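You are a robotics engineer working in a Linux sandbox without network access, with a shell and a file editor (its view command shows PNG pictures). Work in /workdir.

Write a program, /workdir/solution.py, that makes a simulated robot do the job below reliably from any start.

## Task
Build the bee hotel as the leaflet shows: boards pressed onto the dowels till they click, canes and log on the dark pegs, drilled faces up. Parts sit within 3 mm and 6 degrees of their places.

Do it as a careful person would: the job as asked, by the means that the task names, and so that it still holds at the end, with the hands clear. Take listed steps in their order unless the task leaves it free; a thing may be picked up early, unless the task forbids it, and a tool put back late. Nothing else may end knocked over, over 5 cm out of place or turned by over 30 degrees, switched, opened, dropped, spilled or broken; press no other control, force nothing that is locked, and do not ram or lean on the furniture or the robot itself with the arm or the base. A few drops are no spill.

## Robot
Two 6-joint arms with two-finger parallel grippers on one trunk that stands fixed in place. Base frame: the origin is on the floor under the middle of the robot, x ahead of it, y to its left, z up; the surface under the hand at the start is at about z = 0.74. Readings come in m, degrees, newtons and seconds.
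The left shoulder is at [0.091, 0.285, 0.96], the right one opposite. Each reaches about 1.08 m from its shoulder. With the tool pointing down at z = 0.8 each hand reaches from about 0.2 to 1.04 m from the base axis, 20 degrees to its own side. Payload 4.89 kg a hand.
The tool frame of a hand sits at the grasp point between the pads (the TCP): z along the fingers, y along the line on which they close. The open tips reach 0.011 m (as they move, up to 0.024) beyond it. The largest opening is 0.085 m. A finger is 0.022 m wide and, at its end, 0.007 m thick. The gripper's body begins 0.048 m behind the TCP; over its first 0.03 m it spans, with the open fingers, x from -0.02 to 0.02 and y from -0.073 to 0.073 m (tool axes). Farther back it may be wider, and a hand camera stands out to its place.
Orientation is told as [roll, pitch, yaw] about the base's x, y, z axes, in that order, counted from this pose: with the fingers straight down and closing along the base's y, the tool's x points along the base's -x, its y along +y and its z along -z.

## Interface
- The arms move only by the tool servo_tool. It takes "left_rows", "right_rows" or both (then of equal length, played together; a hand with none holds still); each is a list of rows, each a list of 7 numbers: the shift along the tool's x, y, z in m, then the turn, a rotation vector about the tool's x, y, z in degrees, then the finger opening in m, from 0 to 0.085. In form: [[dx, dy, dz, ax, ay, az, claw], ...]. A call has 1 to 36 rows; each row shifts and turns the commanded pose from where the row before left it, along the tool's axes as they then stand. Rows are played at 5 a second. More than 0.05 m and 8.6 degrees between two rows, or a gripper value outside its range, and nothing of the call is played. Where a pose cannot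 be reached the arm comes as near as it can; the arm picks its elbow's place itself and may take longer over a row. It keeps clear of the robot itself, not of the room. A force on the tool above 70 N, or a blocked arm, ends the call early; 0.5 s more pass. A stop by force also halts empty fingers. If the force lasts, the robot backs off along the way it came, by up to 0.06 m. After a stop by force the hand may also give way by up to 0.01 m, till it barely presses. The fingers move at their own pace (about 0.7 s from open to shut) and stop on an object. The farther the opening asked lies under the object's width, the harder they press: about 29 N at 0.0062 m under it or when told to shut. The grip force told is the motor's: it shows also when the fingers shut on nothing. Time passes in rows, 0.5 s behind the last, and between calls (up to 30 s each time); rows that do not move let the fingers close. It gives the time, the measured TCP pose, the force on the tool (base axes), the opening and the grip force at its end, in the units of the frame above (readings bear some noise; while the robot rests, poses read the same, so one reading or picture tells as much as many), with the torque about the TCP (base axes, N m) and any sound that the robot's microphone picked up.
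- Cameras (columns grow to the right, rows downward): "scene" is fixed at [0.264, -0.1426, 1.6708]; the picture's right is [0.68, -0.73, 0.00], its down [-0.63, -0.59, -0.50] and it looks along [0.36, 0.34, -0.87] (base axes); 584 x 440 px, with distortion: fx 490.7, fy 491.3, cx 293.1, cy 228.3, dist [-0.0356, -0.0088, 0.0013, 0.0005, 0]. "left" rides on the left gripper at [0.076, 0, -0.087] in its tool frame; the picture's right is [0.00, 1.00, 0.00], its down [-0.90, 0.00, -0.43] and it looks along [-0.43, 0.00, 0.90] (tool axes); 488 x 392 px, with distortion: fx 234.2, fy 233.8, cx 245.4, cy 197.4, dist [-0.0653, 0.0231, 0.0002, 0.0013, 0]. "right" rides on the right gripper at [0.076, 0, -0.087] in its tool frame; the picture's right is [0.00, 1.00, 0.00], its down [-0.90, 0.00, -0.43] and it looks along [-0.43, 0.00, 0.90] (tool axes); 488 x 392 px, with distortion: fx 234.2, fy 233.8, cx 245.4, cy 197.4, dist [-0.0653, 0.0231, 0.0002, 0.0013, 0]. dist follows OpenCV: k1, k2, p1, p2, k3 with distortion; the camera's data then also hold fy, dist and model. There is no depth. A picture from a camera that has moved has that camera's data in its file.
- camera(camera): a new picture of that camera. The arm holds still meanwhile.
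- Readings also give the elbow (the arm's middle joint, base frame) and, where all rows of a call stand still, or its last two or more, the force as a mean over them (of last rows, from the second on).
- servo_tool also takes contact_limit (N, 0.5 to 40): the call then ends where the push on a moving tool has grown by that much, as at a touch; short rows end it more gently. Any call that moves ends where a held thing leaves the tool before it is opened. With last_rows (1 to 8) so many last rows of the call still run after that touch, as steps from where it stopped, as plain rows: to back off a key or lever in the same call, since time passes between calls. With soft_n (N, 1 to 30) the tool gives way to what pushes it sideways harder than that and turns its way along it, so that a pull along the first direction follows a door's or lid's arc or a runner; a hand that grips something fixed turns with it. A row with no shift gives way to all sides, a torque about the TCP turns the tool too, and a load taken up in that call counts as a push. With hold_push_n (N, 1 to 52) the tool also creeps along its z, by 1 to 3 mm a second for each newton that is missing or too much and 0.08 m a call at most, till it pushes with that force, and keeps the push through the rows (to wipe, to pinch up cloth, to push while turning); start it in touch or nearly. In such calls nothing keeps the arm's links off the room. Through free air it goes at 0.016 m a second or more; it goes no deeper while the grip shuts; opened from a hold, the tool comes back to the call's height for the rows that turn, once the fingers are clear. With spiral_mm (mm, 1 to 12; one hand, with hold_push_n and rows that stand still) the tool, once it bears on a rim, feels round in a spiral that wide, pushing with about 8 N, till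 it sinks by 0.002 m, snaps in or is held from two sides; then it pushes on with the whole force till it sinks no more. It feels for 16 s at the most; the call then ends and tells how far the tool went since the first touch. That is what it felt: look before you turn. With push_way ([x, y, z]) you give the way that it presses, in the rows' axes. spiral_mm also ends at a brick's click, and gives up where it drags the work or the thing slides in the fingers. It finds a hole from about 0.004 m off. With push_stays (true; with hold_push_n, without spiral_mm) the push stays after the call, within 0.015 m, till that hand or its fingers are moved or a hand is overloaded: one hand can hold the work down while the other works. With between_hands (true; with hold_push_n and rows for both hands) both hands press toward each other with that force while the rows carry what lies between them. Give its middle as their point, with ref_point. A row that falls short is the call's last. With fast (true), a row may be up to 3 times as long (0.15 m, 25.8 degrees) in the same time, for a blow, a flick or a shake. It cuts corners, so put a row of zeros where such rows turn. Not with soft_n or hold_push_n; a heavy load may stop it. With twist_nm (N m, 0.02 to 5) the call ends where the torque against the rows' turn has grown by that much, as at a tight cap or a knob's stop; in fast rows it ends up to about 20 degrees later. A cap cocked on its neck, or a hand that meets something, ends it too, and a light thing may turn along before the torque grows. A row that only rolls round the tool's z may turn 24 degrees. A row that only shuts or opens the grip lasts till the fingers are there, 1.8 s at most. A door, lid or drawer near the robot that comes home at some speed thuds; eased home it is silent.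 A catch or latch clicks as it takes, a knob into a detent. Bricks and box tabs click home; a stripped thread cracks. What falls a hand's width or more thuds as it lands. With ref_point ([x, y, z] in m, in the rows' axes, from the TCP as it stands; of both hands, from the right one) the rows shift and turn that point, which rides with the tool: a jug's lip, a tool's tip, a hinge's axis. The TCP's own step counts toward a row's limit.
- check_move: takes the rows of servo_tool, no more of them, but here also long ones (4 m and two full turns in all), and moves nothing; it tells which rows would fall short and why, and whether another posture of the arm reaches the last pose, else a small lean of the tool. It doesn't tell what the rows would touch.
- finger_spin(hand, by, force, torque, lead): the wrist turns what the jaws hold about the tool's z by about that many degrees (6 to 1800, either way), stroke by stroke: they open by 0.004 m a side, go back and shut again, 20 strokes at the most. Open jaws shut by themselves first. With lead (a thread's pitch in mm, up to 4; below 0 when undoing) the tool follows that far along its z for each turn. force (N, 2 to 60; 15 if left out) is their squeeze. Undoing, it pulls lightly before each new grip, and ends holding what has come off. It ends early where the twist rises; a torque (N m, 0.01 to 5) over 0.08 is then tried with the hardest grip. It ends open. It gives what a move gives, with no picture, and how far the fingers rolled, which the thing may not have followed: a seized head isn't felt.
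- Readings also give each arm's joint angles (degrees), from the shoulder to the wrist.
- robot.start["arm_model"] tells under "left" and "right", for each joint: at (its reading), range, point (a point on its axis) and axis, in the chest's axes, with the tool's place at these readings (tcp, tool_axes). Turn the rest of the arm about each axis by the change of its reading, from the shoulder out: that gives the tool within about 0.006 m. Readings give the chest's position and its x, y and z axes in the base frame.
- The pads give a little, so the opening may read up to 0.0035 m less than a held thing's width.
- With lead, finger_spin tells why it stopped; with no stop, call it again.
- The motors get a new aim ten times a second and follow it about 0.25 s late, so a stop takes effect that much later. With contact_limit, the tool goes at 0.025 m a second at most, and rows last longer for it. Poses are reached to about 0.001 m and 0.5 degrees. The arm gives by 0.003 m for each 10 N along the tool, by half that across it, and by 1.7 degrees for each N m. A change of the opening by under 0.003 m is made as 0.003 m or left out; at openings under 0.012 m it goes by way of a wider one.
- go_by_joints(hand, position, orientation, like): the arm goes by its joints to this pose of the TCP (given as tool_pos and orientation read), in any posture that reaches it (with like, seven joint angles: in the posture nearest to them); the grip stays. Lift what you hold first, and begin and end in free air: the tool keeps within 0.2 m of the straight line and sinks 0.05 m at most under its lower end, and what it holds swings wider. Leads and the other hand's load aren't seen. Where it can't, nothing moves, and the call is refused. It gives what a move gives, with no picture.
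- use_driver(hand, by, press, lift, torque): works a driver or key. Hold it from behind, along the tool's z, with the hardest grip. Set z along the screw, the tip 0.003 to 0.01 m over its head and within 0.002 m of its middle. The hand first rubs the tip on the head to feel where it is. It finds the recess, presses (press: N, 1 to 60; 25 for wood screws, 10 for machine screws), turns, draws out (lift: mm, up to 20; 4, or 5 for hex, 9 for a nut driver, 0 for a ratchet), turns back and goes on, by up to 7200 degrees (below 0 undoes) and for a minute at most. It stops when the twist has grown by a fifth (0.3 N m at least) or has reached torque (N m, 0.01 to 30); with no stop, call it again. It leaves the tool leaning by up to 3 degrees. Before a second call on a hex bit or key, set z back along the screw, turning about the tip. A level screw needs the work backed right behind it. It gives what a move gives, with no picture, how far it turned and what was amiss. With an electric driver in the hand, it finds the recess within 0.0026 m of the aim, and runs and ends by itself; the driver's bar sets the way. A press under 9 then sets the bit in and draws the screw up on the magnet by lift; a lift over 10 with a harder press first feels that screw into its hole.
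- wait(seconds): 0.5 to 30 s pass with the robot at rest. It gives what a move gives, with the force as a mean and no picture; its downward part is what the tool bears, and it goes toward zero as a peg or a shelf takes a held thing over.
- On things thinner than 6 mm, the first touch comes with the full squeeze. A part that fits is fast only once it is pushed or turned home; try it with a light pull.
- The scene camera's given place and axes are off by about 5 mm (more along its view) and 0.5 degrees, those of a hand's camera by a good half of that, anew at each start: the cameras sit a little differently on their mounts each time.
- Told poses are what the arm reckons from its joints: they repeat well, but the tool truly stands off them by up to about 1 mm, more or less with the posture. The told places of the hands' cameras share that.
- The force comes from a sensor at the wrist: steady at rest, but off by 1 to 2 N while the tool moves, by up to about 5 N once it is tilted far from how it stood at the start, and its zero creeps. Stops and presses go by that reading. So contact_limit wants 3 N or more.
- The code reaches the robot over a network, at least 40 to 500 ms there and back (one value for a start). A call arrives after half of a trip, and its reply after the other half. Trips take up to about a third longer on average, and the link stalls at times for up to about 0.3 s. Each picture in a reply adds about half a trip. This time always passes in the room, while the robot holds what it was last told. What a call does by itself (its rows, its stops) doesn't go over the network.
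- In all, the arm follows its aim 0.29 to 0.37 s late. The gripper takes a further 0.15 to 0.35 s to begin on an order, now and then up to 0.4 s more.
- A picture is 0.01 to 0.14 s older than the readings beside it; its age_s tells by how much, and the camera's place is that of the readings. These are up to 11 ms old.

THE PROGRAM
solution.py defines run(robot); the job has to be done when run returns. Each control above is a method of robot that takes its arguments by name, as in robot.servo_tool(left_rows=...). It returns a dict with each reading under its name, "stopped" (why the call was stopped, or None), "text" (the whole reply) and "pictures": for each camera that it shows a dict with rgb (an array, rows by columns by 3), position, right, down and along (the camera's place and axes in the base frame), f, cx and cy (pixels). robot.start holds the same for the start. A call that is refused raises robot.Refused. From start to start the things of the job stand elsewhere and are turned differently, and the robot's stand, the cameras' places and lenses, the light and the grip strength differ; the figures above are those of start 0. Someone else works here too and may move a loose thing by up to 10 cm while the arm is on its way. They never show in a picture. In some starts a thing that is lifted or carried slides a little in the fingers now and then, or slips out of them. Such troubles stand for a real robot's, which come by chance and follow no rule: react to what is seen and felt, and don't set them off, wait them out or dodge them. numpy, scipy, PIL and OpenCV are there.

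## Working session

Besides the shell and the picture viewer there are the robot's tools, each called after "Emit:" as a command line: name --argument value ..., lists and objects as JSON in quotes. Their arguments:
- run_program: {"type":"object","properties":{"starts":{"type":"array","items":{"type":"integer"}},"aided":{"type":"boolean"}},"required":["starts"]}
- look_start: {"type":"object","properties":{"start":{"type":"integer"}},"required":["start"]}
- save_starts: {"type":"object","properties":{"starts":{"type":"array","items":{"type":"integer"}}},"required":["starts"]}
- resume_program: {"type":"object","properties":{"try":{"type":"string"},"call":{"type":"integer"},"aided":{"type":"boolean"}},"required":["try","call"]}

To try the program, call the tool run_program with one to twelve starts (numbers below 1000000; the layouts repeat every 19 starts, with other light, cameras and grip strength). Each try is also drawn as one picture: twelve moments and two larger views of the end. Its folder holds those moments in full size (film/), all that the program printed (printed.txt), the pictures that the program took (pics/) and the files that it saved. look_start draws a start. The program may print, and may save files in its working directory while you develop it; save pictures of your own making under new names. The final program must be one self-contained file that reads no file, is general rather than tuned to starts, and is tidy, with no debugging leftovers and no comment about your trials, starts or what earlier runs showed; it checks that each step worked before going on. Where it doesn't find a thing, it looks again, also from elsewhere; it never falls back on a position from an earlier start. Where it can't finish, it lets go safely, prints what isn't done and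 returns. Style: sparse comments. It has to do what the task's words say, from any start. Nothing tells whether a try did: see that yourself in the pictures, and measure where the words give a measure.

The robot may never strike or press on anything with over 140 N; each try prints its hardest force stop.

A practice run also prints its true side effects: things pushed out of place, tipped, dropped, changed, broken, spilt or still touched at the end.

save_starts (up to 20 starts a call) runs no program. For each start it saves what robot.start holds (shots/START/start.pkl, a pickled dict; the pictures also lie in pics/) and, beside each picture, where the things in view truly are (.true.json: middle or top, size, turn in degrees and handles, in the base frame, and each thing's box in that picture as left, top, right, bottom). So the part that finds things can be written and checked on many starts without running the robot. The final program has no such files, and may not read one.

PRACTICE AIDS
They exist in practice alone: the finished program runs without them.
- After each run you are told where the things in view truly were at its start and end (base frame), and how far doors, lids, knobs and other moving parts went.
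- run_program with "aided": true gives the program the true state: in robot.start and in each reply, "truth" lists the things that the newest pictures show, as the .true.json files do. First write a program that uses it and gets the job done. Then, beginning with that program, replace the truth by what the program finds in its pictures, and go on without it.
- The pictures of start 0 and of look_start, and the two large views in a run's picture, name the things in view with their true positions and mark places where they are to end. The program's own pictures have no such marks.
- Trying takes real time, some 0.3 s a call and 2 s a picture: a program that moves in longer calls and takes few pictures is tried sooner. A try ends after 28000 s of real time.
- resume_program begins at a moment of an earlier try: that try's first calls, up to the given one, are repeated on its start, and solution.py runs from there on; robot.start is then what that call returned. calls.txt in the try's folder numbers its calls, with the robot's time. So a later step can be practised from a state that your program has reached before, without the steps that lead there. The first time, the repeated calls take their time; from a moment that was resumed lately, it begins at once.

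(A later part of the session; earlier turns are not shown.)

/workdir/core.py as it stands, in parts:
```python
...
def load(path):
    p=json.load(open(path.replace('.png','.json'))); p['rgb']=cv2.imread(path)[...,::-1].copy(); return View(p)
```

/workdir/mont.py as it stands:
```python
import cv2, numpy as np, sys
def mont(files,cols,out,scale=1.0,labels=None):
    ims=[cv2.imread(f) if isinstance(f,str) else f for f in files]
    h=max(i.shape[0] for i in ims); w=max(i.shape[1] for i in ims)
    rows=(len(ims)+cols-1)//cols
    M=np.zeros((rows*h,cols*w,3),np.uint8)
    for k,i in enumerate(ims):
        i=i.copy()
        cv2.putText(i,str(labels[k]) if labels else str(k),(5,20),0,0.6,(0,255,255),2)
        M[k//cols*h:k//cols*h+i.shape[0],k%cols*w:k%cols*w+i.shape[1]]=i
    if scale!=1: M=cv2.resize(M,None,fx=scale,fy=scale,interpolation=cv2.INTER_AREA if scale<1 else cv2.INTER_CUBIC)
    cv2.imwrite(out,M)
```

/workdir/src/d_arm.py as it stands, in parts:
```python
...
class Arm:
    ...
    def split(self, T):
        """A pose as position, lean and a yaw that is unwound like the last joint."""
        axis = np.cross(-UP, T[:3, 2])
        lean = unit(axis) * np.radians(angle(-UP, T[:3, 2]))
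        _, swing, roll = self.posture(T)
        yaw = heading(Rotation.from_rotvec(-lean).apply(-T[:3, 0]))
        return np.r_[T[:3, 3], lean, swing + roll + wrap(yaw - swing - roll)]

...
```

Emit:
run_program --starts '[10,11,12,13,14,15,16,17,18]' --aided true

```text
start 10: the program crashed; ended at 1053 s after 492 calls; force stops 0; side effects: none; picture: runs/023_start10/film.png
truly, at the start (base frame, m): back board middle [0.677, 0.209, 0.796], turned 106.0 degrees; cross board middle [0.673, 0.413, 0.783], turned -97.0 degrees; cross board middle [0.733, 0.406, 0.783], turned -97.0 degrees; cross board middle [0.792, 0.399, 0.783], turned -97.0 degrees; side board middle [0.75, 0.061, 0.783], turned -87.0 degrees; roof board middle [0.683, 0.587, 0.798], turned -125.0 degrees; side board middle [0.753, 0.001, 0.783], turned -87.0 degrees; roof board middle [0.737, 0.549, 0.798], turned -125.0 degrees; drilled block middle [0.537, 0.027, 0.782], turned 155.0 degrees; drilled block middle [0.802, -0.218, 0.782], turned 73.0 degrees; drilled log middle [0.612, -0.07, 0.782], turned -96.0 degrees; bamboo cane middle [0.704, -0.057, 0.794], turned -90.0 degrees; bamboo cane middle [0.704, -0.105, 0.794], turned -90.0 degrees; bamboo cane middle [0.704, -0.153, 0.794], turned -90.0 degrees; bamboo cane middle [0.752, -0.057, 0.794], turned -90.0 degrees; bamboo cane middle [0.752, -0.105, 0.794], turned -90.0 degrees
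truly, at the end (base frame, m): back board middle [0.678, 0.211, 0.796], turned 106.0 degrees; cross board middle [0.673, 0.413, 0.783], turned -97.0 degrees; cross board middle [0.733, 0.406, 0.783], turned -97.0 degrees; cross board middle [0.792, 0.399, 0.783], turned -97.0 degrees; side board middle [0.75, 0.061, 0.783], turned -87.0 degrees; roof board middle [0.683, 0.587, 0.798], turned -125.0 degrees; side board middle [0.753, 0.001, 0.783], turned -87.0 degrees; roof board middle [0.737, 0.549, 0.798], turned -125.0 degrees; drilled block middle [0.537, 0.027, 0.782], turned 155.0 degrees; drilled block middle [0.802, -0.218, 0.782], turned 73.0 degrees; drilled log middle [0.612, -0.07, 0.782], turned -96.0 degrees; bamboo cane middle [0.704, -0.057, 0.794], turned -90.0 degrees; bamboo cane middle [0.692, 0.195, 0.795], turned -143.0 degrees; bamboo cane middle [0.697, 0.177, 0.795], turned 161.0 degrees; bamboo cane middle [0.752, -0.057, 0.794], turned -90.0 degrees; bamboo cane middle [0.687, 0.213, 0.795], turned -144.0 degrees
part 6: no cross is to be seen
part 6: no cross is to be seen
part 6: no cross is to be seen
part 6: no cross is to be seen
part 6: no cross is to be seen
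too many troubles

start 11: the program crashed; ended at 698 s after 362 calls; force stops 0; side effects: bh side1 is still touched; picture: runs/023_start11/film.png
truly, at the start (base frame, m): back board middle [0.813, 0.237, 0.796], turned 82.0 degrees; cross board middle [0.661, 0.438, 0.783], turned -89.0 degrees; cross board middle [0.721, 0.438, 0.783], turned -89.0 degrees; cross board middle [0.781, 0.439, 0.783], turned -89.0 degrees; side board middle [0.964, 0.091, 0.783], turned -104.0 degrees; roof board middle [0.755, 0.574, 0.798], turned -93.0 degrees; side board middle [0.95, 0.033, 0.783], turned -104.0 degrees; roof board middle [0.821, 0.571, 0.798], turned -93.0 degrees; drilled block middle [0.66, 0.197, 0.782], turned -73.0 degrees; drilled block middle [0.747, 0.07, 0.782], turned -147.0 degrees; drilled log middle [0.661, -0.057, 0.782], turned 125.0 degrees; bamboo cane middle [0.779, -0.131, 0.794], turned -67.0 degrees; bamboo cane middle [0.798, -0.175, 0.794], turned -67.0 degrees; bamboo cane middle [0.817, -0.219, 0.794], turned -67.0 degrees; bamboo cane middle [0.823, -0.112, 0.794], turned -67.0 degrees; bamboo cane middle [0.842, -0.156, 0.794], turned -67.0 degrees
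truly, at the end (base frame, m): back board middle [0.811, 0.233, 0.796], turned 82.0 degrees; cross board middle [0.835, 0.229, 0.787], turned -98.0 degrees; cross board middle [0.895, 0.22, 0.787], turned -98.0 degrees; cross board middle [0.804, 0.234, 0.787], turned -98.0 degrees; side board middle [0.964, 0.091, 0.783], turned -104.0 degrees; roof board middle [0.755, 0.574, 0.798], turned -93.0 degrees; side board middle [0.768, 0.169, 0.907], turned 85.0 degrees; roof board middle [0.821, 0.571, 0.798], turned -93.0 degrees; drilled block middle [0.66, 0.197, 0.782], turned -73.0 degrees; drilled block middle [0.701, 0.098, 0.782], turned -146.0 degrees; drilled log middle [0.661, -0.057, 0.782], turned 125.0 degrees; bamboo cane middle [0.814, 0.193, 0.795], turned 73.0 degrees; bamboo cane middle [0.82, 0.231, 0.795], turned 59.0 degrees; bamboo cane middle [0.817, 0.212, 0.795], turned 16.0 degrees; bamboo cane middle [0.825, 0.268, 0.795], turned 46.0 degrees; bamboo cane middle [0.842, -0.156, 0.794], turned -67.0 degrees
part 9: the left hand did not get where it should: stopped in row 6 (left hand): the force on the tool changed by as much as was asked; the commanded pose now lies on the row's line, as far along as the tool got
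part 9: the left hand did not get where it should: None
part 9: the left hand did not get where it should: None
part 9: the left hand did not get where it should: None
part 9: the left hand did not get where it should: None
too many troubles

start 12: the program ran to its end; ended at 1272 s after 655 calls; force stops 0; side effects: none; picture: runs/023_start12/film.png
truly, at the start (base frame, m): back board middle [0.761, 0.197, 0.796], turned -117.0 degrees; cross board middle [0.824, 0.39, 0.783], turned -97.0 degrees; cross board middle [0.883, 0.383, 0.783], turned -97.0 degrees; cross board middle [0.943, 0.376, 0.783], turned -97.0 degrees; side board middle [0.905, 0.04, 0.783], turned -81.0 degrees; roof board middle [0.664, 0.438, 0.798], turned -119.0 degrees; side board middle [0.914, -0.019, 0.783], turned -81.0 degrees; roof board middle [0.722, 0.406, 0.798], turned -119.0 degrees; drilled block middle [0.682, -0.014, 0.782], turned 114.0 degrees; drilled block middle [0.805, 0.015, 0.782], turned -108.0 degrees; drilled log middle [0.672, -0.173, 0.782], turned -119.0 degrees; bamboo cane middle [0.796, -0.102, 0.794], turned -102.0 degrees; bamboo cane middle [0.786, -0.149, 0.794], turned -102.0 degrees; bamboo cane middle [0.777, -0.196, 0.794], turned -102.0 degrees; bamboo cane middle [0.843, -0.112, 0.794], turned -102.0 degrees; bamboo cane middle [0.833, -0.159, 0.794], turned -102.0 degrees
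truly, at the end (base frame, m): back board middle [0.705, 0.233, 0.796], turned -116.0 degrees; cross board middle [0.683, 0.243, 0.787], turned -116.0 degrees; cross board middle [0.711, 0.23, 0.787], turned -116.0 degrees; cross board middle [0.629, 0.27, 0.787], turned -116.0 degrees; side board middle [0.646, 0.201, 0.787], turned -116.0 degrees; roof board middle [0.76, 0.25, 0.802], turned 109.0 degrees; side board middle [0.694, 0.298, 0.787], turned -116.0 degrees; roof board middle [0.725, 0.178, 0.802], turned -161.0 degrees; drilled block middle [0.646, 0.236, 0.794], turned -116.0 degrees; drilled block middle [0.667, 0.278, 0.794], turned -116.0 degrees; drilled log middle [0.739, 0.216, 0.795], turned -112.0 degrees; bamboo cane middle [0.706, 0.254, 0.795], turned 28.0 degrees; bamboo cane middle [0.697, 0.236, 0.795], turned 11.0 degrees; bamboo cane middle [0.714, 0.271, 0.795], turned -3.0 degrees; bamboo cane middle [0.681, 0.202, 0.795], turned -22.0 degrees; bamboo cane middle [0.741, 0.253, 0.795], turned -156.0 degrees
The bee hotel is built.

start 13: the program ran to its end; ended at 8 s after 3 calls; force stops 0; side effects: none; picture: runs/023_start13/film.png
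truly, at the start (base frame, m): back board middle [0.667, 0.104, 0.796], turned -92.0 degrees; cross board middle [0.591, 0.255, 0.783], turned -88.0 degrees; cross board middle [0.651, 0.257, 0.783], turned -88.0 degrees; cross board middle [0.711, 0.259, 0.783], turned -88.0 degrees; side board middle [0.668, -0.075, 0.783], turned -109.0 degrees; roof board middle [0.755, 0.437, 0.798], turned -117.0 degrees; side board middle [0.649, -0.132, 0.783], turned -109.0 degrees; roof board middle [0.813, 0.407, 0.798], turned -117.0 degrees; drilled block middle [0.525, 0.145, 0.782], turned 77.0 degrees; drilled block middle [0.537, -0.226, 0.782], turned 72.0 degrees; drilled log middle [0.846, -0.203, 0.782], turned 148.0 degrees; bamboo cane middle [0.652, -0.207, 0.794], turned -88.0 degrees; bamboo cane middle [0.654, -0.255, 0.794], turned -88.0 degrees; bamboo cane middle [0.655, -0.303, 0.794], turned -88.0 degrees; bamboo cane middle [0.7, -0.206, 0.794], turned -88.0 degrees; bamboo cane middle [0.702, -0.254, 0.794], turned -88.0 degrees
truly, at the end (base frame, m): back board middle [0.667, 0.104, 0.796], turned -92.0 degrees; cross board middle [0.591, 0.255, 0.783], turned -88.0 degrees; cross board middle [0.651, 0.257, 0.783], turned -88.0 degrees; cross board middle [0.711, 0.259, 0.783], turned -88.0 degrees; side board middle [0.668, -0.075, 0.783], turned -109.0 degrees; roof board middle [0.755, 0.437, 0.798], turned -117.0 degrees; side board middle [0.649, -0.132, 0.783], turned -109.0 degrees; roof board middle [0.813, 0.407, 0.798], turned -117.0 degrees; drilled block middle [0.525, 0.145, 0.782], turned 77.0 degrees; drilled block middle [0.537, -0.226, 0.782], turned 72.0 degrees; drilled log middle [0.846, -0.203, 0.782], turned 148.0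 degrees; bamboo cane middle [0.652, -0.207, 0.794], turned -88.0 degrees; bamboo cane middle [0.654, -0.255, 0.794], turned -88.0 degrees; bamboo cane middle [0.655, -0.303, 0.794], turned -88.0 degrees; bamboo cane middle [0.7, -0.206, 0.794], turned -88.0 degrees; bamboo cane middle [0.702, -0.254, 0.794], turned -88.0 degrees
Stopped: the left hand did not get where it should: stopped in row 15 (left hand): the arm was blocked (forearm on something outside); the commanded pose is now the measured one. Not built in: cane, cane, cane, cane, cane, cross, cross, cross, side, side, block, block, log, cane, cane, roof, roof
the left hand did not get where it should: stopped in row 2 (left hand): the arm was blocked (forearm on something outside); the commanded pose is now the measured one

start 14: the program crashed; ended at 1352 s after 612 calls; force stops 0; side effects: bh shelf1 is still touched; picture: runs/023_start14/film.png
truly, at the start (base frame, m): back board middle [0.802, 0.191, 0.796], turned -101.0 degrees; cross board middle [0.601, 0.382, 0.783], turned -98.0 degrees; cross board middle [0.66, 0.373, 0.783], turned -98.0 degrees; cross board middle [0.719, 0.364, 0.783], turned -98.0 degrees; side board middle [0.798, 0.054, 0.783], turned -90.0 degrees; roof board middle [0.803, 0.566, 0.798], turned -118.0 degrees; side board middle [0.798, -0.006, 0.783], turned -90.0 degrees; roof board middle [0.861, 0.535, 0.798], turned -118.0 degrees; drilled block middle [0.628, 0.116, 0.782], turned -29.0 degrees; drilled block middle [0.637, 0.216, 0.782], turned 85.0 degrees; drilled log middle [0.592, -0.099, 0.782], turned 99.0 degrees; bamboo cane middle [0.744, -0.13, 0.794], turned -72.0 degrees; bamboo cane middle [0.759, -0.175, 0.794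], turned -72.0 degrees; bamboo cane middle [0.774, -0.221, 0.794], turned -72.0 degrees; bamboo cane middle [0.79, -0.115, 0.794], turned -72.0 degrees; bamboo cane middle [0.805, -0.16, 0.794], turned -72.0 degrees
truly, at the end (base frame, m): back board middle [0.778, 0.182, 0.796], turned -113.0 degrees; cross board middle [0.755, 0.191, 0.787], turned -113.0 degrees; cross board middle [0.781, 0.177, 0.811], turned -113.0 degrees; cross board middle [0.812, 0.163, 0.784], turned -113.0 degrees; side board middle [0.798, 0.054, 0.783], turned -90.0 degrees; roof board middle [0.803, 0.566, 0.798], turned -118.0 degrees; side board middle [0.798, -0.006, 0.783], turned -90.0 degrees; roof board middle [0.861, 0.535, 0.798], turned -118.0 degrees; drilled block middle [0.628, 0.116, 0.782], turned -29.0 degrees; drilled block middle [0.637, 0.216, 0.782], turned 85.0 degrees; drilled log middle [0.592, -0.099, 0.782], turned 99.0 degrees; bamboo cane middle [0.709, 0.007, 0.782], turned -51.0 degrees; bamboo cane middle [0.769, 0.185, 0.795], turned 90.0 degrees; bamboo cane middle [0.784, 0.22, 0.795], turned 0.0 degrees; bamboo cane middle [0.761, 0.168, 0.795], turned 44.0 degrees; bamboo cane middle [0.805, -0.16, 0.794], turned -72.0 degrees
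part 1: the cane left the right hand
part 7: the cross is not felt in its place
part 7: the cross stands too high
part 7: the cross stands too high
part 7: the cross stands too high
too many troubles

start 15: the program ran to its end; ended at 1185 s after 609 calls; force stops 0; side effects: none; picture: runs/023_start15/film.png
truly, at the start (base frame, m): back board middle [0.825, 0.219, 0.796], turned -172.0 degrees; cross board middle [0.626, 0.409, 0.783], turned -96.0 degrees; cross board middle [0.686, 0.403, 0.783], turned -96.0 degrees; cross board middle [0.745, 0.397, 0.783], turned -96.0 degrees; side board middle [0.877, 0.073, 0.783], turned -82.0 degrees; roof board middle [0.823, 0.57, 0.798], turned -125.0 degrees; side board middle [0.886, 0.013, 0.783], turned -82.0 degrees; roof board middle [0.877, 0.532, 0.798], turned -125.0 degrees; drilled block middle [0.653, 0.08, 0.782], turned -95.0 degrees; drilled block middle [0.653, 0.255, 0.782], turned -176.0 degrees; drilled log middle [0.642, -0.146, 0.782], turned 102.0 degrees; bamboo cane middle [0.758, -0.099, 0.794], turned -99.0 degrees; bamboo cane middle [0.751, -0.146, 0.794], turned -99.0 degrees; bamboo cane middle [0.743, -0.193, 0.794], turned -99.0 degrees; bamboo cane middle [0.806, -0.106, 0.794], turned -99.0 degrees; bamboo cane middle [0.798, -0.154, 0.794], turned -99.0 degrees
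truly, at the end (base frame, m): back board middle [0.825, 0.232, 0.796], turned -174.0 degrees; cross board middle [0.823, 0.257, 0.787], turned -174.0 degrees; cross board middle [0.817, 0.316, 0.787], turned -174.0 degrees; cross board middle [0.826, 0.225, 0.787], turned -174.0 degrees; side board middle [0.875, 0.276, 0.787], turned -174.0 degrees; roof board middle [0.869, 0.194, 0.802], turned -129.0 degrees; side board middle [0.768, 0.266, 0.787], turned -174.0 degrees; roof board middle [0.79, 0.186, 0.802], turned 141.0 degrees; drilled block middle [0.797, 0.285, 0.794], turned -84.0 degrees; drilled block middle [0.844, 0.289, 0.794], turned 96.0 degrees; drilled log middle [0.829, 0.195, 0.795], turned 51.0 degrees; bamboo cane middle [0.863, 0.245, 0.795], turned -49.0 degrees; bamboo cane middle [0.805, 0.239, 0.795], turned -62.0 degrees; bamboo cane middle [0.843, 0.243, 0.795], turned -77.0 degrees; bamboo cane middle [0.861, 0.212, 0.795], turned -45.0 degrees; bamboo cane middle [0.795, 0.205, 0.795], turned -94.0 degrees
The bee hotel is built.

start 16: the program ran to its end; ended at 1161 s after 526 calls; force stops 0; side effects: none; picture: runs/023_start16/film.png
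truly, at the start (base frame, m): back board middle [0.816, 0.233, 0.796], turned 84.0 degrees; cross board middle [0.714, 0.421, 0.783], turned -89.0 degrees; cross board middle [0.774, 0.422, 0.783], turned -89.0 degrees; cross board middle [0.834, 0.422, 0.783], turned -89.0 degrees; side board middle [0.855, 0.074, 0.783], turned -87.0 degrees; roof board middle [0.739, 0.571, 0.798], turned -109.0 degrees; side board middle [0.858, 0.014, 0.783], turned -87.0 degrees; roof board middle [0.802, 0.55, 0.798], turned -109.0 degrees; drilled block middle [0.641, 0.208, 0.782], turned 82.0 degrees; drilled block middle [0.64, -0.037, 0.782], turned -111.0 degrees; drilled log middle [0.68, 0.067, 0.782], turned 54.0 degrees; bamboo cane middle [0.769, -0.077, 0.794], turned -116.0 degrees; bamboo cane middle [0.747, -0.12, 0.794], turned -116.0 degrees; bamboo cane middle [0.726, -0.163, 0.794], turned -116.0 degrees; bamboo cane middle [0.812, -0.099, 0.794], turned -116.0 degrees; bamboo cane middle [0.79, -0.142, 0.794], turned -116.0 degrees
truly, at the end (base frame, m): back board middle [0.82, 0.235, 0.796], turned 83.0 degrees; cross board middle [0.844, 0.232, 0.787], turned -97.0 degrees; cross board middle [0.904, 0.225, 0.787], turned -97.0 degrees; cross board middle [0.813, 0.236, 0.787], turned -97.0 degrees; side board middle [0.852, 0.177, 0.787], turned -97.0 degrees; roof board middle [0.773, 0.201, 0.802], turned 128.0 degrees; side board middle [0.865, 0.284, 0.787], turned 83.0 degrees; roof board middle [0.783, 0.28, 0.802], turned -142.0 degrees; drilled block middle [0.871, 0.205, 0.794], turned 83.0 degrees; drilled block middle [0.876, 0.252, 0.794], turned -7.0 degrees; drilled log middle [0.782, 0.24, 0.795], turned 70.0 degrees; bamboo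 cane middle [0.824, 0.197, 0.795], turned -163.0 degrees; bamboo cane middle [0.826, 0.215, 0.795], turned -30.0 degrees; bamboo cane middle [0.828, 0.234, 0.795], turned -3.0 degrees; bamboo cane middle [0.792, 0.205, 0.795], turned -154.0 degrees; bamboo cane middle [0.8, 0.271, 0.795], turned -29.0 degrees
The bee hotel is built.

start 17: the program crashed; ended at 1616 s after 719 calls; force stops 0; side effects: none; picture: runs/023_start17/film.png
truly, at the start (base frame, m): back board middle [0.714, 0.306, 0.796], turned 103.0 degrees; cross board middle [0.704, 0.502, 0.783], turned -98.0 degrees; cross board middle [0.764, 0.494, 0.783], turned -98.0 degrees; cross board middle [0.823, 0.486, 0.783], turned -98.0 degrees; side board middle [0.89, 0.129, 0.783], turned -100.0 degrees; roof board middle [0.701, 0.631, 0.798], turned -91.0 degrees; side board middle [0.879, 0.07, 0.783], turned -100.0 degrees; roof board middle [0.767, 0.629, 0.798], turned -91.0 degrees; drilled block middle [0.729, -0.005, 0.782], turned 75.0 degrees; drilled block middle [0.767, 0.096, 0.782], turned -165.0 degrees; drilled log middle [0.626, -0.117, 0.782], turned -68.0 degrees; bamboo cane middle [0.859, -0.024, 0.794], turned -106.0 degrees; bamboo cane middle [0.846, -0.07, 0.794], turned -106.0 degrees; bamboo cane middle [0.832, -0.116, 0.794], turned -106.0 degrees; bamboo cane middle [0.906, -0.037, 0.794], turned -106.0 degrees; bamboo cane middle [0.892, -0.083, 0.794], turned -106.0 degrees
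truly, at the end (base frame, m): back board middle [0.706, 0.303, 0.796], turned 103.0 degrees; cross board middle [0.699, 0.301, 0.787], turned 103.0 degrees; cross board middle [0.788, 0.323, 0.787], turned 103.0 degrees; cross board middle [0.73, 0.309, 0.787], turned 103.0 degrees; side board middle [0.757, 0.26, 0.787], turned -77.0 degrees; roof board middle [0.701, 0.631, 0.798], turned -91.0 degrees; side board middle [0.731, 0.365, 0.787], turned -77.0 degrees; roof board middle [0.767, 0.629, 0.798], turned -91.0 degrees; drilled block middle [0.765, 0.292, 0.794], turned 103.0 degrees; drilled block middle [0.762, 0.181, 0.782], turned 162.0 degrees; drilled log middle [0.626, -0.117, 0.782], turned -68.0 degrees; bamboo cane middle [0.714, 0.305, 0.795], turned -171.0 degrees; bamboo cane middle [0.843, -0.082, 0.76], turned -121.0 degrees; bamboo cane middle [0.723, 0.268, 0.795], turned -144.0 degrees; bamboo cane middle [0.705, 0.342, 0.795], turned -145.0 degrees; bamboo cane middle [0.71, 0.323, 0.795], turned -143.0 degrees
part 2: the cane left the right hand
part 12: the block left the left hand
part 12: no block is to be seen
part 12: no block is to be seen
part 12: no block is to be seen
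too many troubles

start 18: the program ran to its end; ended at 1772 s after 781 calls; force stops 0; side effects: none; picture: runs/023_start18/film.png
truly, at the start (base frame, m): back board middle [0.646, 0.117, 0.796], turned 103.0 degrees; cross board middle [0.801, 0.32, 0.783], turned -75.0 degrees; cross board middle [0.859, 0.335, 0.783], turned -75.0 degrees; cross board middle [0.917, 0.351, 0.783], turned -75.0 degrees; side board middle [0.89, 0.011, 0.783], turned -118.0 degrees; roof board middle [0.64, 0.413, 0.798], turned -123.0 degrees; side board middle [0.862, -0.042, 0.783], turned -118.0 degrees; roof board middle [0.695, 0.377, 0.798], turned -123.0 degrees; drilled block middle [0.81, 0.207, 0.782], turned 157.0 degrees; drilled block middle [0.973, -0.312, 0.782], turned -130.0 degrees; drilled log middle [0.658, -0.146, 0.782], turned 116.0 degrees; bamboo cane middle [0.755, -0.122, 0.794], turned -92.0 degrees; bamboo cane middle [0.753, -0.17, 0.794], turned -92.0 degrees; bamboo cane middle [0.752, -0.218, 0.794], turned -92.0 degrees; bamboo cane middle [0.803, -0.124, 0.794], turned -92.0 degrees; bamboo cane middle [0.801, -0.172, 0.794], turned -92.0 degrees
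truly, at the end (base frame, m): back board middle [0.645, 0.122, 0.796], turned 102.0 degrees; cross board middle [0.728, 0.14, 0.787], turned -77.0 degrees; cross board middle [0.638, 0.121, 0.787], turned -78.0 degrees; cross board middle [0.669, 0.127, 0.787], turned -78.0 degrees; side board middle [0.672, 0.183, 0.787], turned -78.0 degrees; roof board middle [0.596, 0.152, 0.802], turned -123.0 degrees; side board middle [0.695, 0.078, 0.787], turned -78.0 degrees; roof board middle [0.613, 0.074, 0.802], turned 148.0 degrees; drilled block middle [0.704, 0.11, 0.794], turned -168.0 degrees; drilled block middle [0.694, 0.156, 0.794], turned -168.0 degrees; drilled log middle [0.608, 0.114, 0.795], turned 159.0 degrees; bamboo cane middle [0.658, 0.105, 0.795], turned -100.0 degrees; bamboo cane middle [0.65, 0.143, 0.795], turned -132.0 degrees; bamboo cane middle [0.662, 0.087, 0.795], turned -129.0 degrees; bamboo cane middle [0.629, 0.084, 0.795], turned -107.0 degrees; bamboo cane middle [0.615, 0.149, 0.795], turned 41.0 degrees
part 8: no cross is to be seen
part 15: the cane left the right hand
The bee hotel is built.
```

```bash
cd /workdir; python3 summ.py 023; du -sh runs; df -h . | tail -1
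```

```text
023_start10 n=5 {'pick': (0.811, 4), 'load': (0.566, 3), 'hotel': (0.816, 1), 'seated': (0.895, 1)} 
    -1:find, -1:find, -1:find, 3:relay, 4:z-3, 4:relay, 5:!no cross is to be seen, 5:find, 5:find, 5:find, 5:!no cross is to be seen, 5:find, 5:find, 5:find, 5:!no cross is to be seen, 5:find, 5:find, 5:find, 5:!no cross is to be seen, 5:find, 5:find, 5:find, 5:!no cross is to be seen
023_start11 n=8 {'pick': (0.888, 7), 'load': (0.827, 1), 'hotel': (0.837, 2), 'seated': (0.942, 2)} 
    -1:find, 0:relay, 1:relay, 2:relay, 3:relay, 4:relay, 8:relay, 8:!the left hand did not get where it should: stopped in row 6 , 8:!the left hand did not get where it should: None, 8:!the left hand did not get where it should: None, 8:!the left hand did not get where it should: None, 8:!the left hand did not get where it should: None
023_start12 n=16 {'pick': (0.524, 11), 'load': (0.532, 10), 'hotel': (0.689, 15), 'seated': (0.563, 10)} 
    -1:find, -1:find, 0:relay, 0:z-3, 1:relay, 2:z3, 2:relay, 3:relay, 4:relay, 7:relay, 8:z-3, 8:relay, 8:sp14>2, 9:relay, 9:sp12>1, 13:relay, 14:relay, 16:z-3, 16:sp11>-1
023_start13 n=-1 {} 
    
023_start14 n=6 {'pick': (0.825, 6), 'load': (0.773, 1), 'hotel': (0.199, 6), 'seated': (0.151, 6)} 
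    -1:find, 0:relay, 0:THUD, 0:!the cane left the right hand, 0:find, 0:find, 0:find, 0:relay, 1:relay, 2:relay, 3:relay, 4:relay, 6:!the cross is not felt in its place, 6:find, 6:find, 6:find, 6:touch25, 6:touch25, 6:find, 6:touch24, 6:find, 6:touch24, 6:touch24, 6:!the cross stands too high, 6:touch24, 6:touch24, 6:touch24, 6:find, 6:touch24, 6:touch24, 6:!the cross stands too high, 6:touch24, 6:touch24, 6:touch24, 6:find, 6:touch24, 6:touch24, 6:!the cross stands too high
023_start15 n=16 {'pick': (0.757, 15), 'load': (0.619, 14), 'hotel': (0.725, 12), 'seated': (0.86, 5)} 
    -1:find, 1:relay, 2:relay, 3:relay, 4:relay, 9:relay, 13:relay, 14:relay, 16:sp12>2
023_start16 n=16 {'pick': (0.771, 2), 'load': (0.45, 4), 'hotel': (0.765, 8), 'seated': (0.687, 9)} 
    -1:find, 2:relay, 3:z-7, 3:relay, 4:relay, 8:sp13>1, 13:relay, 14:relay
023_start17 n=11 {'pick': (0.606, 10), 'load': (0.331, 1), 'hotel': (0.767, 8), 'seated': (0.29, 11)} 
    -1:find, 0:relay, 1:THUD, 1:relay, 1:!the cane left the right hand, 1:find, 1:find, 1:find, 1:relay, 2:relay, 3:relay, 4:relay, 4:z-6, 7:sp15>2, 8:relay, 9:relay, 9:sp14>1, 11:THUD, 11:!the block left the left hand, 11:find, 11:find, 11:find, 11:!no block is to be seen, 11:find, 11:find, 11:find, 11:!no block is to be seen, 11:find, 11:find, 11:find, 11:!no block is to be seen
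023_start18 n=16 {'pick': (0.802, 1), 'load': (0.694, 4), 'hotel': (0.783, 13), 'seated': (0.823, 9)} 
    -1:find, -1:find, -1:find, 0:relay, 1:relay, 2:relay, 3:relay, 4:relay, 4:SLID, 4:SLID, 7:!no cross is to be seen, 7:find, 7:find, 7:SLID, 7:z-5, 7:sp13>-0, 8:relay, 9:relay, 11:relay, 13:relay, 14:relay, 14:THUD, 14:!the cane left the right hand, 14:find, 14:relay, 15:z-3, 15:SLID, 15:z-3, 16:sp13>3
1008M	runs
/dev/vda        252G  2.5G   79G   3% /
```

View /workdir/runs/023_start13/film.png

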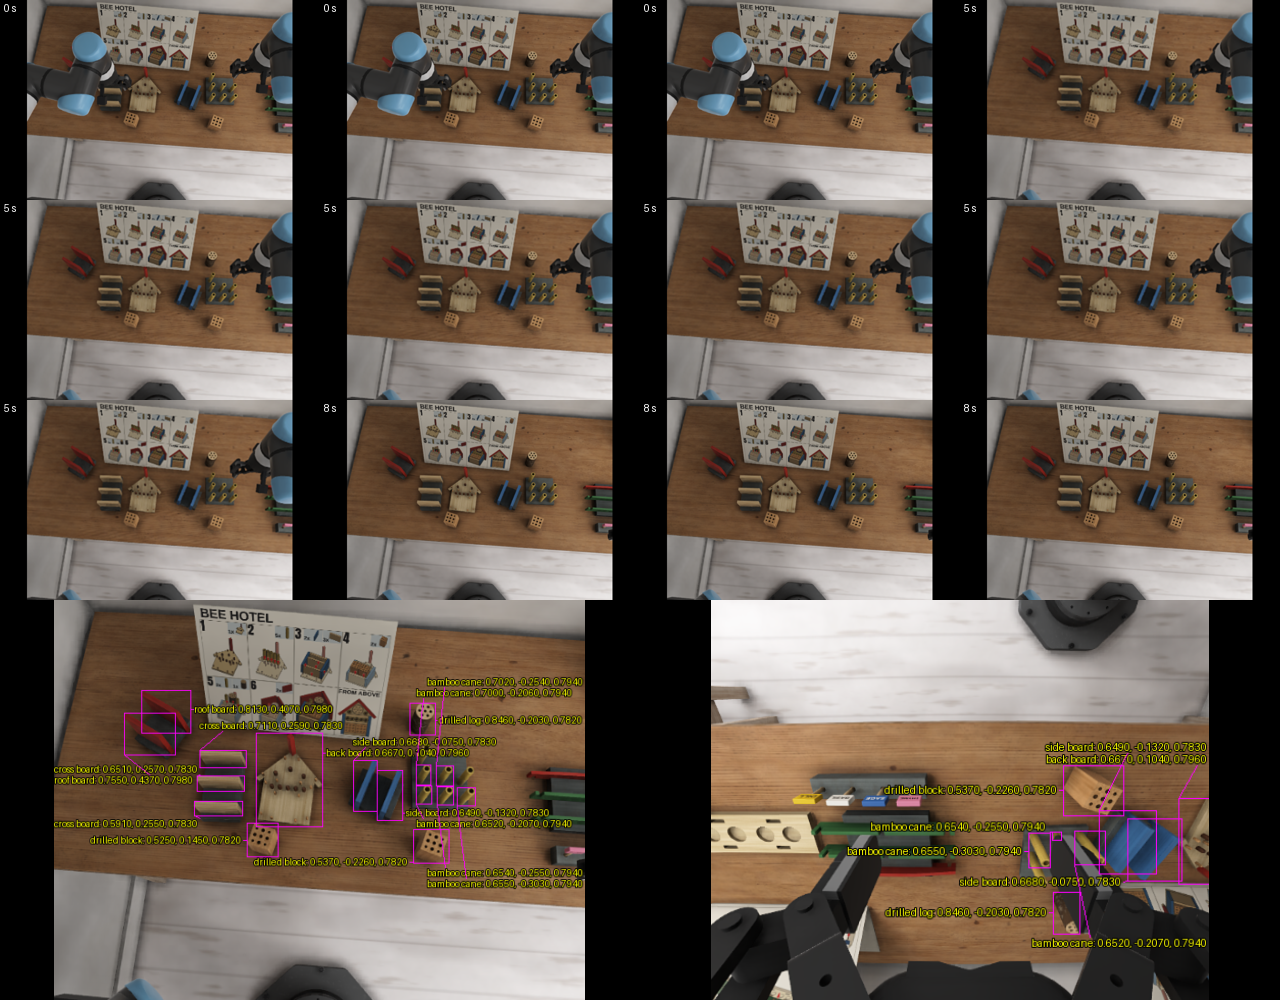

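```bash
cd /workdir && cat runs/023_start13/calls.txt runs/023_start13/log.txt; grep "candidate cross" runs/023_start10/log.txt | head -12; python3 - <<'E'
import pickle,numpy as np
for s in range(19):
    st=pickle.load(open(f'shots/{s}/start.pkl','rb'))
    print(s,np.round(st['chest position'],3),np.round(st['left_tool_pos'],2),np.round(st['right_tool_pos'],2),np.round(st['left_elbow'],2),np.round(st['right_elbow'],2),np.round(st['pictures']['scene']['position'],2))
E
```

```text
1 3.6 s servo_tool
2 5.4 s servo_tool
3 8.0 s servo_tool
      > 3.6 left ['the left forearm leant on something, up to 50 N', 'stops so far: 1', 'stopped in row 15 (left hand): the arm was blocked (forearm on something outside); the commanded pose is now t']
      > 5.4 left ['the left forearm leant on something, up to 70 N', 'hardest press of base, trunk or arm so far: 69 N', 'stops so far: 2', 'stopped in row 2 (left hand): the arm was blocked (forearm on something outside); the commanded pose is now th']
      > 8.0 right ['hardest press of base, trunk or arm so far: 69 N', 'stops so far: 2']
candidate cross [733.6 404.4 748.0 | -0.01 -0.00 83.67] 0.366 0.451
candidate cross [673.5 414.4 747.9 | -0.00 0.00 79.01] 0.365 0.392
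candidate cross [792.9 396.6 747.9 | -0.00 -0.00 82.17] 0.332 0.486
candidate cross [1080.4 306.2 748.0 | -0.00 0.00 172.97] 0.108 0.326
candidate cross [1077.1 388.2 748.1 | 0.00 0.00 27.86] 0.104 0.304
candidate cross [1063.6 380.4 747.9 | 0.00 -0.00 22.54] 0.098 0.316
candidate cross [672.6 412.4 748.1 | -0.00 0.00 83.73] 0.436 0.452
candidate cross [732.4 403.5 748.0 | -0.01 -0.00 83.00] 0.41 0.451
candidate cross [791.5 397.1 748.2 | -0.00 0.02 82.58] 0.39 0.549
candidate cross [1066.5 359.0 748.1 | 0.00 0.01 143.99] 0.129 0.353
candidate cross [1045.4 318.3 748.0 | 0.00 0.00 6.93] 0.1 0.396
candidate cross [1064.2 332.6 748.1 | -0.00 -0.00 177.36] 0.079 0.32
0 [0.   0.   0.96] [0.51 0.38 1.05] [ 0.63 -0.16  1.07] [0.01 0.4  1.38] [ 0.17 -0.39  1.37] [ 0.26 -0.14  1.67]
1 [ 0.   -0.    0.96] [0.61 0.39 1.11] [ 0.53 -0.18  1.14] [0.1  0.42 1.38] [ 0.07 -0.41  1.38] [ 0.5  -0.51  1.49]
2 [ 0.   -0.    0.96] [0.51 0.23 1.08] [ 0.54 -0.15  1.09] [0.04 0.42 1.38] [ 0.1  -0.4   1.38] [ 0.39 -0.64  1.44]
3 [0.   0.   0.96] [0.65 0.42 1.05] [ 0.55 -0.09  1.12] [0.15 0.43 1.38] [ 0.14 -0.38  1.38] [ 0.55 -0.46  1.45]
4 [-0.    0.    0.96] [0.5  0.25 1.12] [ 0.66 -0.22  1.05] [0.02 0.42 1.38] [ 0.19 -0.4   1.36] [ 0.32 -0.35  1.67]
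5 [-0.    0.    0.96] [0.59 0.46 1.04] [ 0.55 -0.11  1.09] [0.1  0.43 1.38] [ 0.13 -0.39  1.38] [ 0.49 -0.58  1.44]
6 [-0.   -0.    0.96] [0.51 0.24 1.11] [ 0.62 -0.26  1.07] [0.03 0.42 1.38] [ 0.14 -0.41  1.38] [-0.05  0.59  1.43]
7 [0.   0.   0.96] [0.57 0.36 1.13] [ 0.52 -0.21  1.1 ] [0.06 0.41 1.39] [ 0.06 -0.41  1.39] [ 0.34 -0.23  1.7 ]
8 [ 0.   -0.    0.96] [0.58 0.43 1.03] [ 0.54 -0.13  1.03] [0.09 0.42 1.38] [ 0.12 -0.39  1.38] [ 0.65 -0.51  1.41]
9 [ 0.   -0.    0.96] [0.63 0.37 1.07] [ 0.54 -0.16  1.07] [0.13 0.42 1.38] [ 0.1  -0.4   1.38] [0.37 0.01 2.25]
10 [0.   0.   0.96] [0.63 0.34 1.12] [ 0.7  -0.32  1.03] [0.13 0.42 1.38] [ 0.21 -0.42  1.36] [ 0.28 -0.45  1.62]
11 [-0.   -0.    0.96] [0.65 0.4  1.05] [ 0.52 -0.2   1.07] [0.15 0.43 1.38] [ 0.07 -0.41  1.39] [-0.08 -1.28  2.32]
12 [0.   0.   0.96] [0.5  0.25 1.1 ] [ 0.61 -0.31  1.13] [0.02 0.42 1.38] [ 0.12 -0.42  1.38] [0.49 0.61 1.65]
13 [0.   0.   0.96] [0.59 0.19 1.04] [ 0.64 -0.27  1.09] [0.14 0.4  1.38] [ 0.16 -0.41  1.37] [0.32 0.   1.83]
14 [-0.    0.    0.96] [0.62 0.29 1.03] [ 0.5  -0.25  1.06] [0.14 0.41 1.38] [ 0.03 -0.41  1.38] [ 0.32 -0.21  1.71]
15 [0.   0.   0.96] [0.67 0.37 1.03] [ 0.54 -0.14  1.07] [0.17 0.43 1.37] [ 0.11 -0.4   1.38] [-0.38 -1.9   2.33]
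16 [-0.   -0.    0.96] [0.6  0.32 1.13] [ 0.56 -0.22  1.12] [0.1  0.41 1.38] [ 0.09 -0.41  1.38] [ 0.63 -0.52  1.52]
17 [-0.    0.    0.96] [0.7  0.36 1.05] [ 0.65 -0.19  1.05] [0.2  0.43 1.36] [ 0.19 -0.39  1.36] [ 0.6  -0.38  1.59]
18 [ 0.   -0.    0.96] [0.59 0.21 1.04] [ 0.56 -0.25  1.07] [0.13 0.4  1.38] [ 0.09 -0.41  1.38] [ 0.5  -0.52  1.71]
```

```bash
cd /workdir && ls shots/13 shots/13/pics; python3 -c "
from mont import mont
import glob
fs=[glob.glob('shots/%d/pics/*left.png'%s)[0] for s in range(19)]
mont(fs,5,'tmp/m.png',0.62,list(range(19)))"
```

```text
shots/13:
pics
start.pkl

shots/13/pics:
000_left.json
000_left.png
000_left.true.json
000_right.json
000_right.png
000_right.true.json
000_scene.json
000_scene.png
000_scene.true.json
```

View /workdir/tmp/m.png

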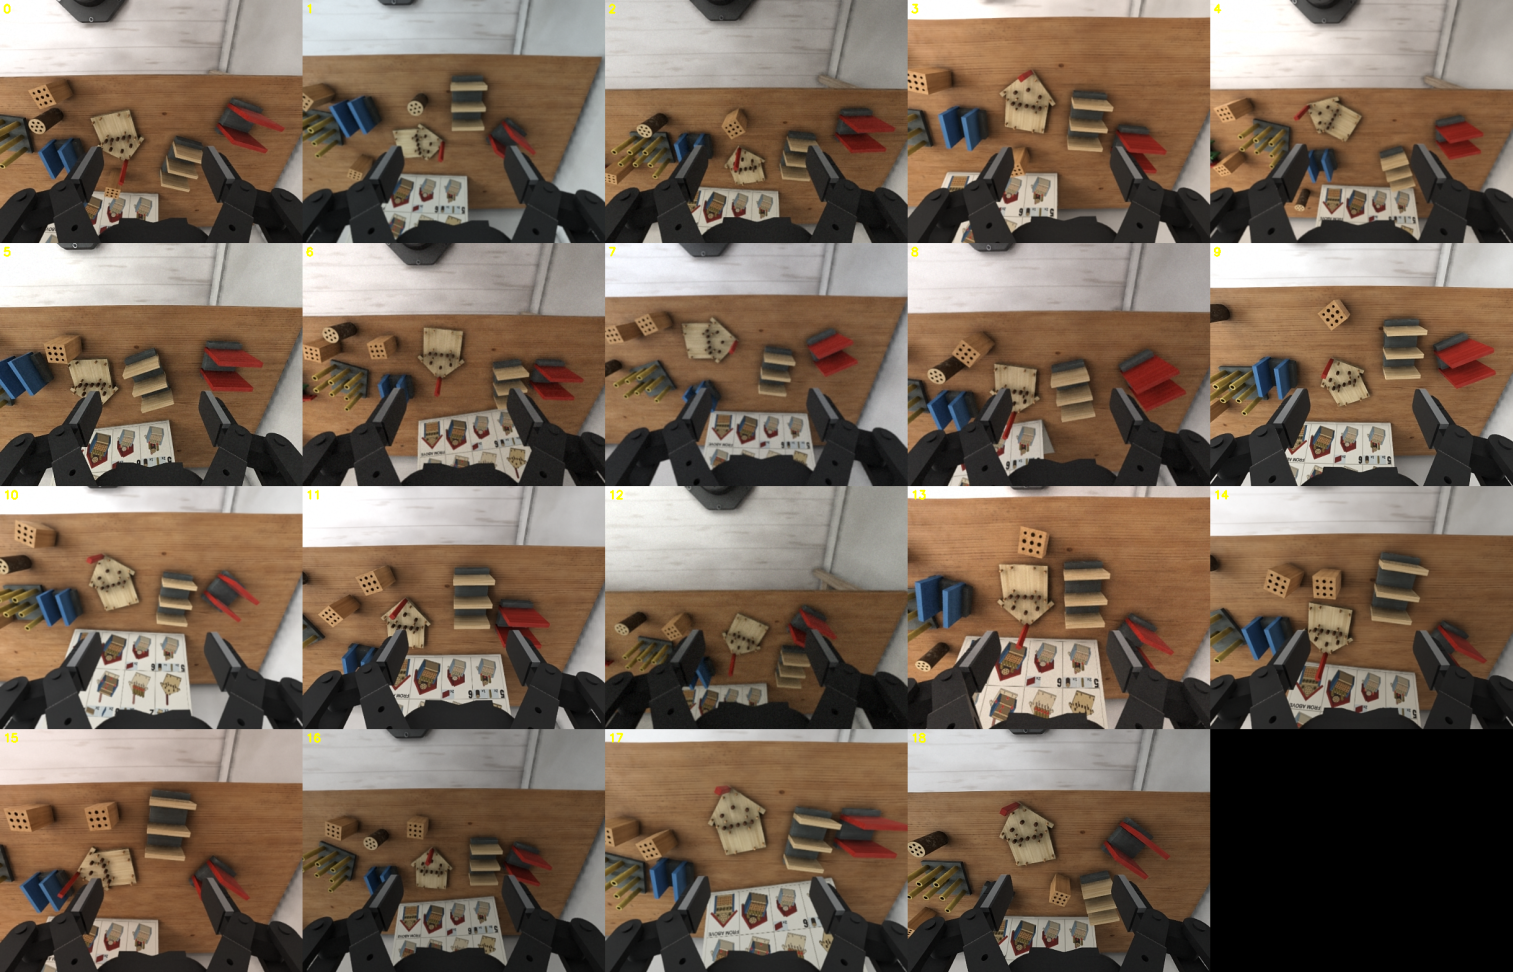

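```bash
cd /workdir && head -c 900 runs/023_start17/truth.jsonl; echo; for r in 022_start{3,5,6,7,8,9} 023_start{10,11,12,14,15,16,17,18}; do python3 - $r <<'E'
import sys,re
r=sys.argv[1]; out=[]; n=-1; est=0; last=None
for l in open(f'runs/{r}/log.txt'):
    w=l.split()
    if not w: continue
    if w[0]=='checkpoint': n=int(w[1])
    if w[0]=='gripped': est=0; k=0; last=0
    if w[0]=='pick': arm=w[1][0]
    if w[0]=='load':
        m=re.search(r'true \[(.*?)\]',l); k+=1
        fit=[float(x) for x in re.search(r'\[(.*?)\|',l).group(1).split()]; share=float(l.split(']')[1].split()[0])
        if m:
            t=[float(x) for x in m.group(1).split()]
            z=t[2]+est
            if abs(t[0])<12 and abs(z-last)>2.9: out.append(f'{n}{arm}#{k}:{z-last:.0f}')
            if abs(t[0])<12: last=z
        if w[1]=='anew' and share>.5: est+=fit[2]
    if 'left the tool' in l: out.append(f'{n}{arm}#{k}:OUT row'+re.search(r'row (\d+)',l).group(1))
print(r,'picks',sum(l.startswith('gripped') for l in open(f'runs/{r}/log.txt')),out)
E
done
```

```text
{"call": 3, "clock": null, "position": [0.5239, -0.0194, 1.137], "truth": [{"name": "back board", "centre": [0.714, 0.306, 0.796], "size": [0.159, 0.181, 0.112], "yaw": 103.0, "tilt": 0, "foot_top_z": [0.74, 0.852]}, {"name": "cross board", "centre": [0.704, 0.502, 0.783], "size": [0.095, 0.012, 0.07], "yaw": -98.0, "tilt": 0, "foot_top_z": [0.748, 0.818]}, {"name": "cross board", "centre": [0.764, 0.494, 0.783], "size": [0.095, 0.012, 0.07], "yaw": -98.0, "tilt": 0, "foot_top_z": [0.748, 0.818]}, {"name": "cross board", "centre": [0.823, 0.486, 0.783], "size": [0.095, 0.012, 0.07], "yaw": -98.0, "tilt": 0, "foot_top_z": [0.748, 0.818]}, {"name": "side board", "centre": [0.89, 0.129, 0.783], "size": [0.012, 0.104, 0.07], "yaw":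 -100.0, "tilt": 0, "foot_top_z": [0.748, 0.818]}, {"name": "roof board", "centre": [0.701, 0.631, 0.798], "size": [0.1, 0.012, 0.1], "yaw": -91.0, "tilt": 0, "foo
022_start3 picks 12 ['7l#0:OUT row4', '7l#3:-6', '8l#1:-23', '8l#4:4']
022_start5 picks 11 []
022_start6 picks 7 ['5l#1:OUT row22']
022_start7 picks 11 ['0l#6:4']
022_start8 picks 12 ['6l#2:-3']
022_start9 picks 14 []
023_start10 picks 7 []
023_start11 picks 14 []
023_start12 picks 27 []
023_start14 picks 14 ['0r#1:OUT row9']
023_start15 picks 24 []
023_start16 picks 22 []
023_start17 picks 20 ['1r#1:OUT row1', '4l#1:-5', '11l#1:OUT row9']
023_start18 picks 28 ['7l#2:-5', '14r#1:OUT row5', '15l#2:-4']
```

```bash
cd /workdir && for r in 14 17 18; do echo == $r; grep -B7 -A1 "the held thing left" runs/023_start$r/log.txt | grep -v candidate| cut -c1-170; done
```

```text
== 14
checkpoint 0 call 30 cane cpu 45
pick right cane [745.5 -129.5 752.1 | -0.03 0.02 -0.00] 0.976 [0.43 0.18 0.29 | 0.00 0.01 0.00]
gripped 17.6 [ 0.1 -0.2  1.3]
load anew [0.18 0.96 0.56 | 0.20 0.04 -0.00] 0.789 0.66 true [-0.2  0.8 -0.1] tilt 0
set_down [690.0 90.0 740.0 | 0.00 0.00 38.98]
      > 108.0 right ['heard: thud', 'stopped in row 9 (right hand): the held thing left the tool; the commanded pose is now the measured one']
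TROUBLE the cane left the right hand
== 17
seated [-0.17 1.01 -0.03 | 0.48 0.03 -0.00] 0.944 1.026 true [-0.5 -0.9  0.5] tilt 0
checkpoint 1 call 71 cane cpu 53
pick right cane [843.7 -69.1 752.3 | -0.04 0.02 4.00] 0.824 [0.58 1.90 0.23 | -0.02 -0.00 -0.00]
gripped 17.5 [-0.2 -0.7  0.4]
      > 192.0 right ['heard: thud']
load anew [1.56 2.18 -0.64 | 1.74 -0.86 -0.00] 0.331 0.234 
set_down [705.0 165.0 740.0 | 0.00 0.00 42.20]
      > 196.0 right ['stopped in row 1 (right hand): the held thing left the tool; the commanded pose is now the measured one']
TROUBLE the cane left the right hand
--
press touch 0.317
hotel [705.8 303.3 751.9 | -0.21 0.11 102.98] 0.824
seated [1.30 0.71 0.96 | 0.33 -0.24 -0.24] 0.674 1.935 true [-0.6  0.6 -0.5] tilt 0
checkpoint 11 call 494 block cpu 194
pick left block [765.6 95.4 741.2 | -0.05 0.03 14.26] 0.788 [0.82 -0.97 -0.01 | -0.01 -0.02 -0.88]
gripped 47.2 [-0.6  1.1  0.7]
load anew [2.65 0.18 -1.05 | 0.12 -0.21 -0.01] 0.937 0.843 true [2.9 0.5 0.1] tilt 0
      > 1068.5 left ['heard: thud', 'stopped in row 9 (left hand): the held thing left the tool; the commanded pose is now the measured one']
TROUBLE the block left the left hand
== 18
hotel [647.9 122.9 752.6 | 0.02 0.02 101.61] 0.836
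seated [-0.32 -1.49 0.42 | -1.22 0.22 0.00] 0.938 1.631 true [-1.1  0.6  0.5] tilt 0
checkpoint 14 call 634 cane cpu 256
pick right cane [800.6 -171.2 752.6 | -0.04 0.04 -0.00] 0.946 [0.20 2.03 0.23 | -0.02 0.00 -0.00]
gripped 16.7 [0.1 0.1 0.2]
load anew [0.20 0.14 1.41 | -0.19 0.40 -0.00] 0.826 0.49 true [ 1.2 -0.7  0.1] tilt 0
set_down [720.0 15.0 740.0 | 0.00 0.00 33.40]
      > 1483.1 right ['heard: thud', 'stopped in row 5 (right hand): the held thing left the tool; the commanded pose is now the measured one']
TROUBLE the cane left the right hand
```

```bash
cd /workdir && sed -n '/checkpoint 8 /,$p' runs/023_start11/log.txt | grep -v candidate | cut -c1-200 | head -30; echo; sed -n '/checkpoint 6 /,$p' runs/023_start14/log.txt | grep -v candidate | cut -c1-170 | head -16; echo; sed -n '/block left the/,$p' runs/023_start17/log.txt | grep "candidate block" | head -5; python3 - <<'E'
from mont import mont
import glob
a=sorted(glob.glob('runs/023_start11/pics/*left.png'))[-3:]
b=sorted(glob.glob('runs/023_start17/pics/*left.png'))
c=sorted(glob.glob('runs/023_start10/pics/*left.png'))
d=sorted(glob.glob('runs/023_start14/pics/*left.png'))
fs=[a[0],b[-13],b[-14],c[2],c[5],d[-1]]
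mont(fs,3,'tmp/m.png',1,[f[9:16]+f[-13:-9] for f in fs])
E
```

```text
checkpoint 8 call 321 side cpu 70
pick left side [949.4 31.6 748.1 | 0.01 -0.03 166.14] 1.0 [-0.18 -0.81 -0.14 | -0.00 -0.04 -0.27]
gripped 12.0 [0.4 1.3 0. ]
load anew [0.29 0.00 0.78 | -0.14 0.18 -0.14] 0.982 0.984 true [-0.1  0.7  0.4] tilt 0
set_down [690.0 120.0 740.0 | 0.00 0.00 14.53]
      > 641.6 left ['stopped in row 6 (left hand): the force on the tool changed by as much as was asked; the commanded pose now li']
TROUBLE the left hand did not get where it should: stopped in row 6 (left hand): the force on the tool changed by as much as was asked; the commanded pose now lies on the row's line, as far along as t
load anew [-0.02 -0.02 0.05 | 0.01 -0.02 -0.06] 0.981 0.984 true [-0.4  0.6  0.1] tilt 0
TROUBLE the left hand did not get where it should: None
load anew [-0.00 0.18 0.01 | 0.16 -0.00 0.01] 0.955 0.962 true [-1.1  0.9 -0.7] tilt 55
TROUBLE the left hand did not get where it should: None
load anew [-0.12 -0.21 1.02 | -0.16 -0.69 -0.04] 0.985 0.969 true [-0.1 -0.8 -0.6] tilt 2
TROUBLE the left hand did not get where it should: None
load anew [0.14 0.13 -0.99 | 0.11 0.65 -0.03] 0.968 0.972 true [-1.2  0.  -1.8] tilt 51
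TROUBLE the left hand did not get where it should: None

checkpoint 6 call 324 cross cpu 185
pick left cross [720.9 363.4 748.0 | -0.01 0.00 81.48] 0.831 [0.25 0.04 0.37 | 0.00 -0.00 -0.62]
gripped 12.0 [-0.7 -0.2  0.3]
load anew [0.18 0.97 0.87 | 1.05 0.54 -0.04] 0.922 0.889 true [1.  2.1 1.1] tilt 1
load  [0.18 -0.08 -0.07 | 0.00 -0.05 -0.06] 0.903 0.902 true [-0.2  1.5  0.9] tilt 1
hotel [806.2 190.5 751.8 | -0.13 -0.07 -100.94] 0.877
load  [0.39 -0.25 -0.31 | -0.24 -0.18 -0.05] 0.915 0.916 true [-0.1  1.4 -0. ] tilt 1
hotel [806.6 190.6 751.6 | -0.20 -0.09 -101.00] 0.817
aligned [1.06 0.46 -0.28 | 0.05 -0.16 -0.15] free 0.031
TROUBLE the cross is not felt in its place
hotel [806.4 190.6 751.6 | 0.06 0.02 -101.19] 0.774
seated [0.05 -0.32 -0.07 | 0.59 -1.56 0.90] 0.151 2.95 true [ 2.1 31.2 -3. ] tilt 65
hotel [806.4 190.7 751.4 | 0.12 0.03 -101.11] 0.766
seated [-0.11 -0.47 -0.21 | 0.62 -0.02 -0.19] 0.283 1.414 true [ 2.3 31.3 -3. ] tilt 65
hotel [806.4 190.6 751.7 | 0.11 0.05 -101.21] 0.772
seated [-0.39 -0.75 -0.19 | 1.50 0.62 -1.01] 0.362 3.537 true [ 2.1 31.2 -3. ] tilt 65

candidate block [551.2 -267.4 740.0 | -0.04 -0.00 90.16] 0.072 0.313
candidate block [551.2 -252.1 740.0 | -0.05 -0.00 89.86] 0.071 0.315
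candidate block [551.3 -297.0 740.1 | -0.03 -0.00 89.73] 0.07 0.297
candidate block [551.3 -280.1 740.1 | -0.03 -0.00 90.06] 0.07 0.311
candidate block [760.6 179.5 740.6 | -0.04 0.06 72.42] 0.339 0.705
```

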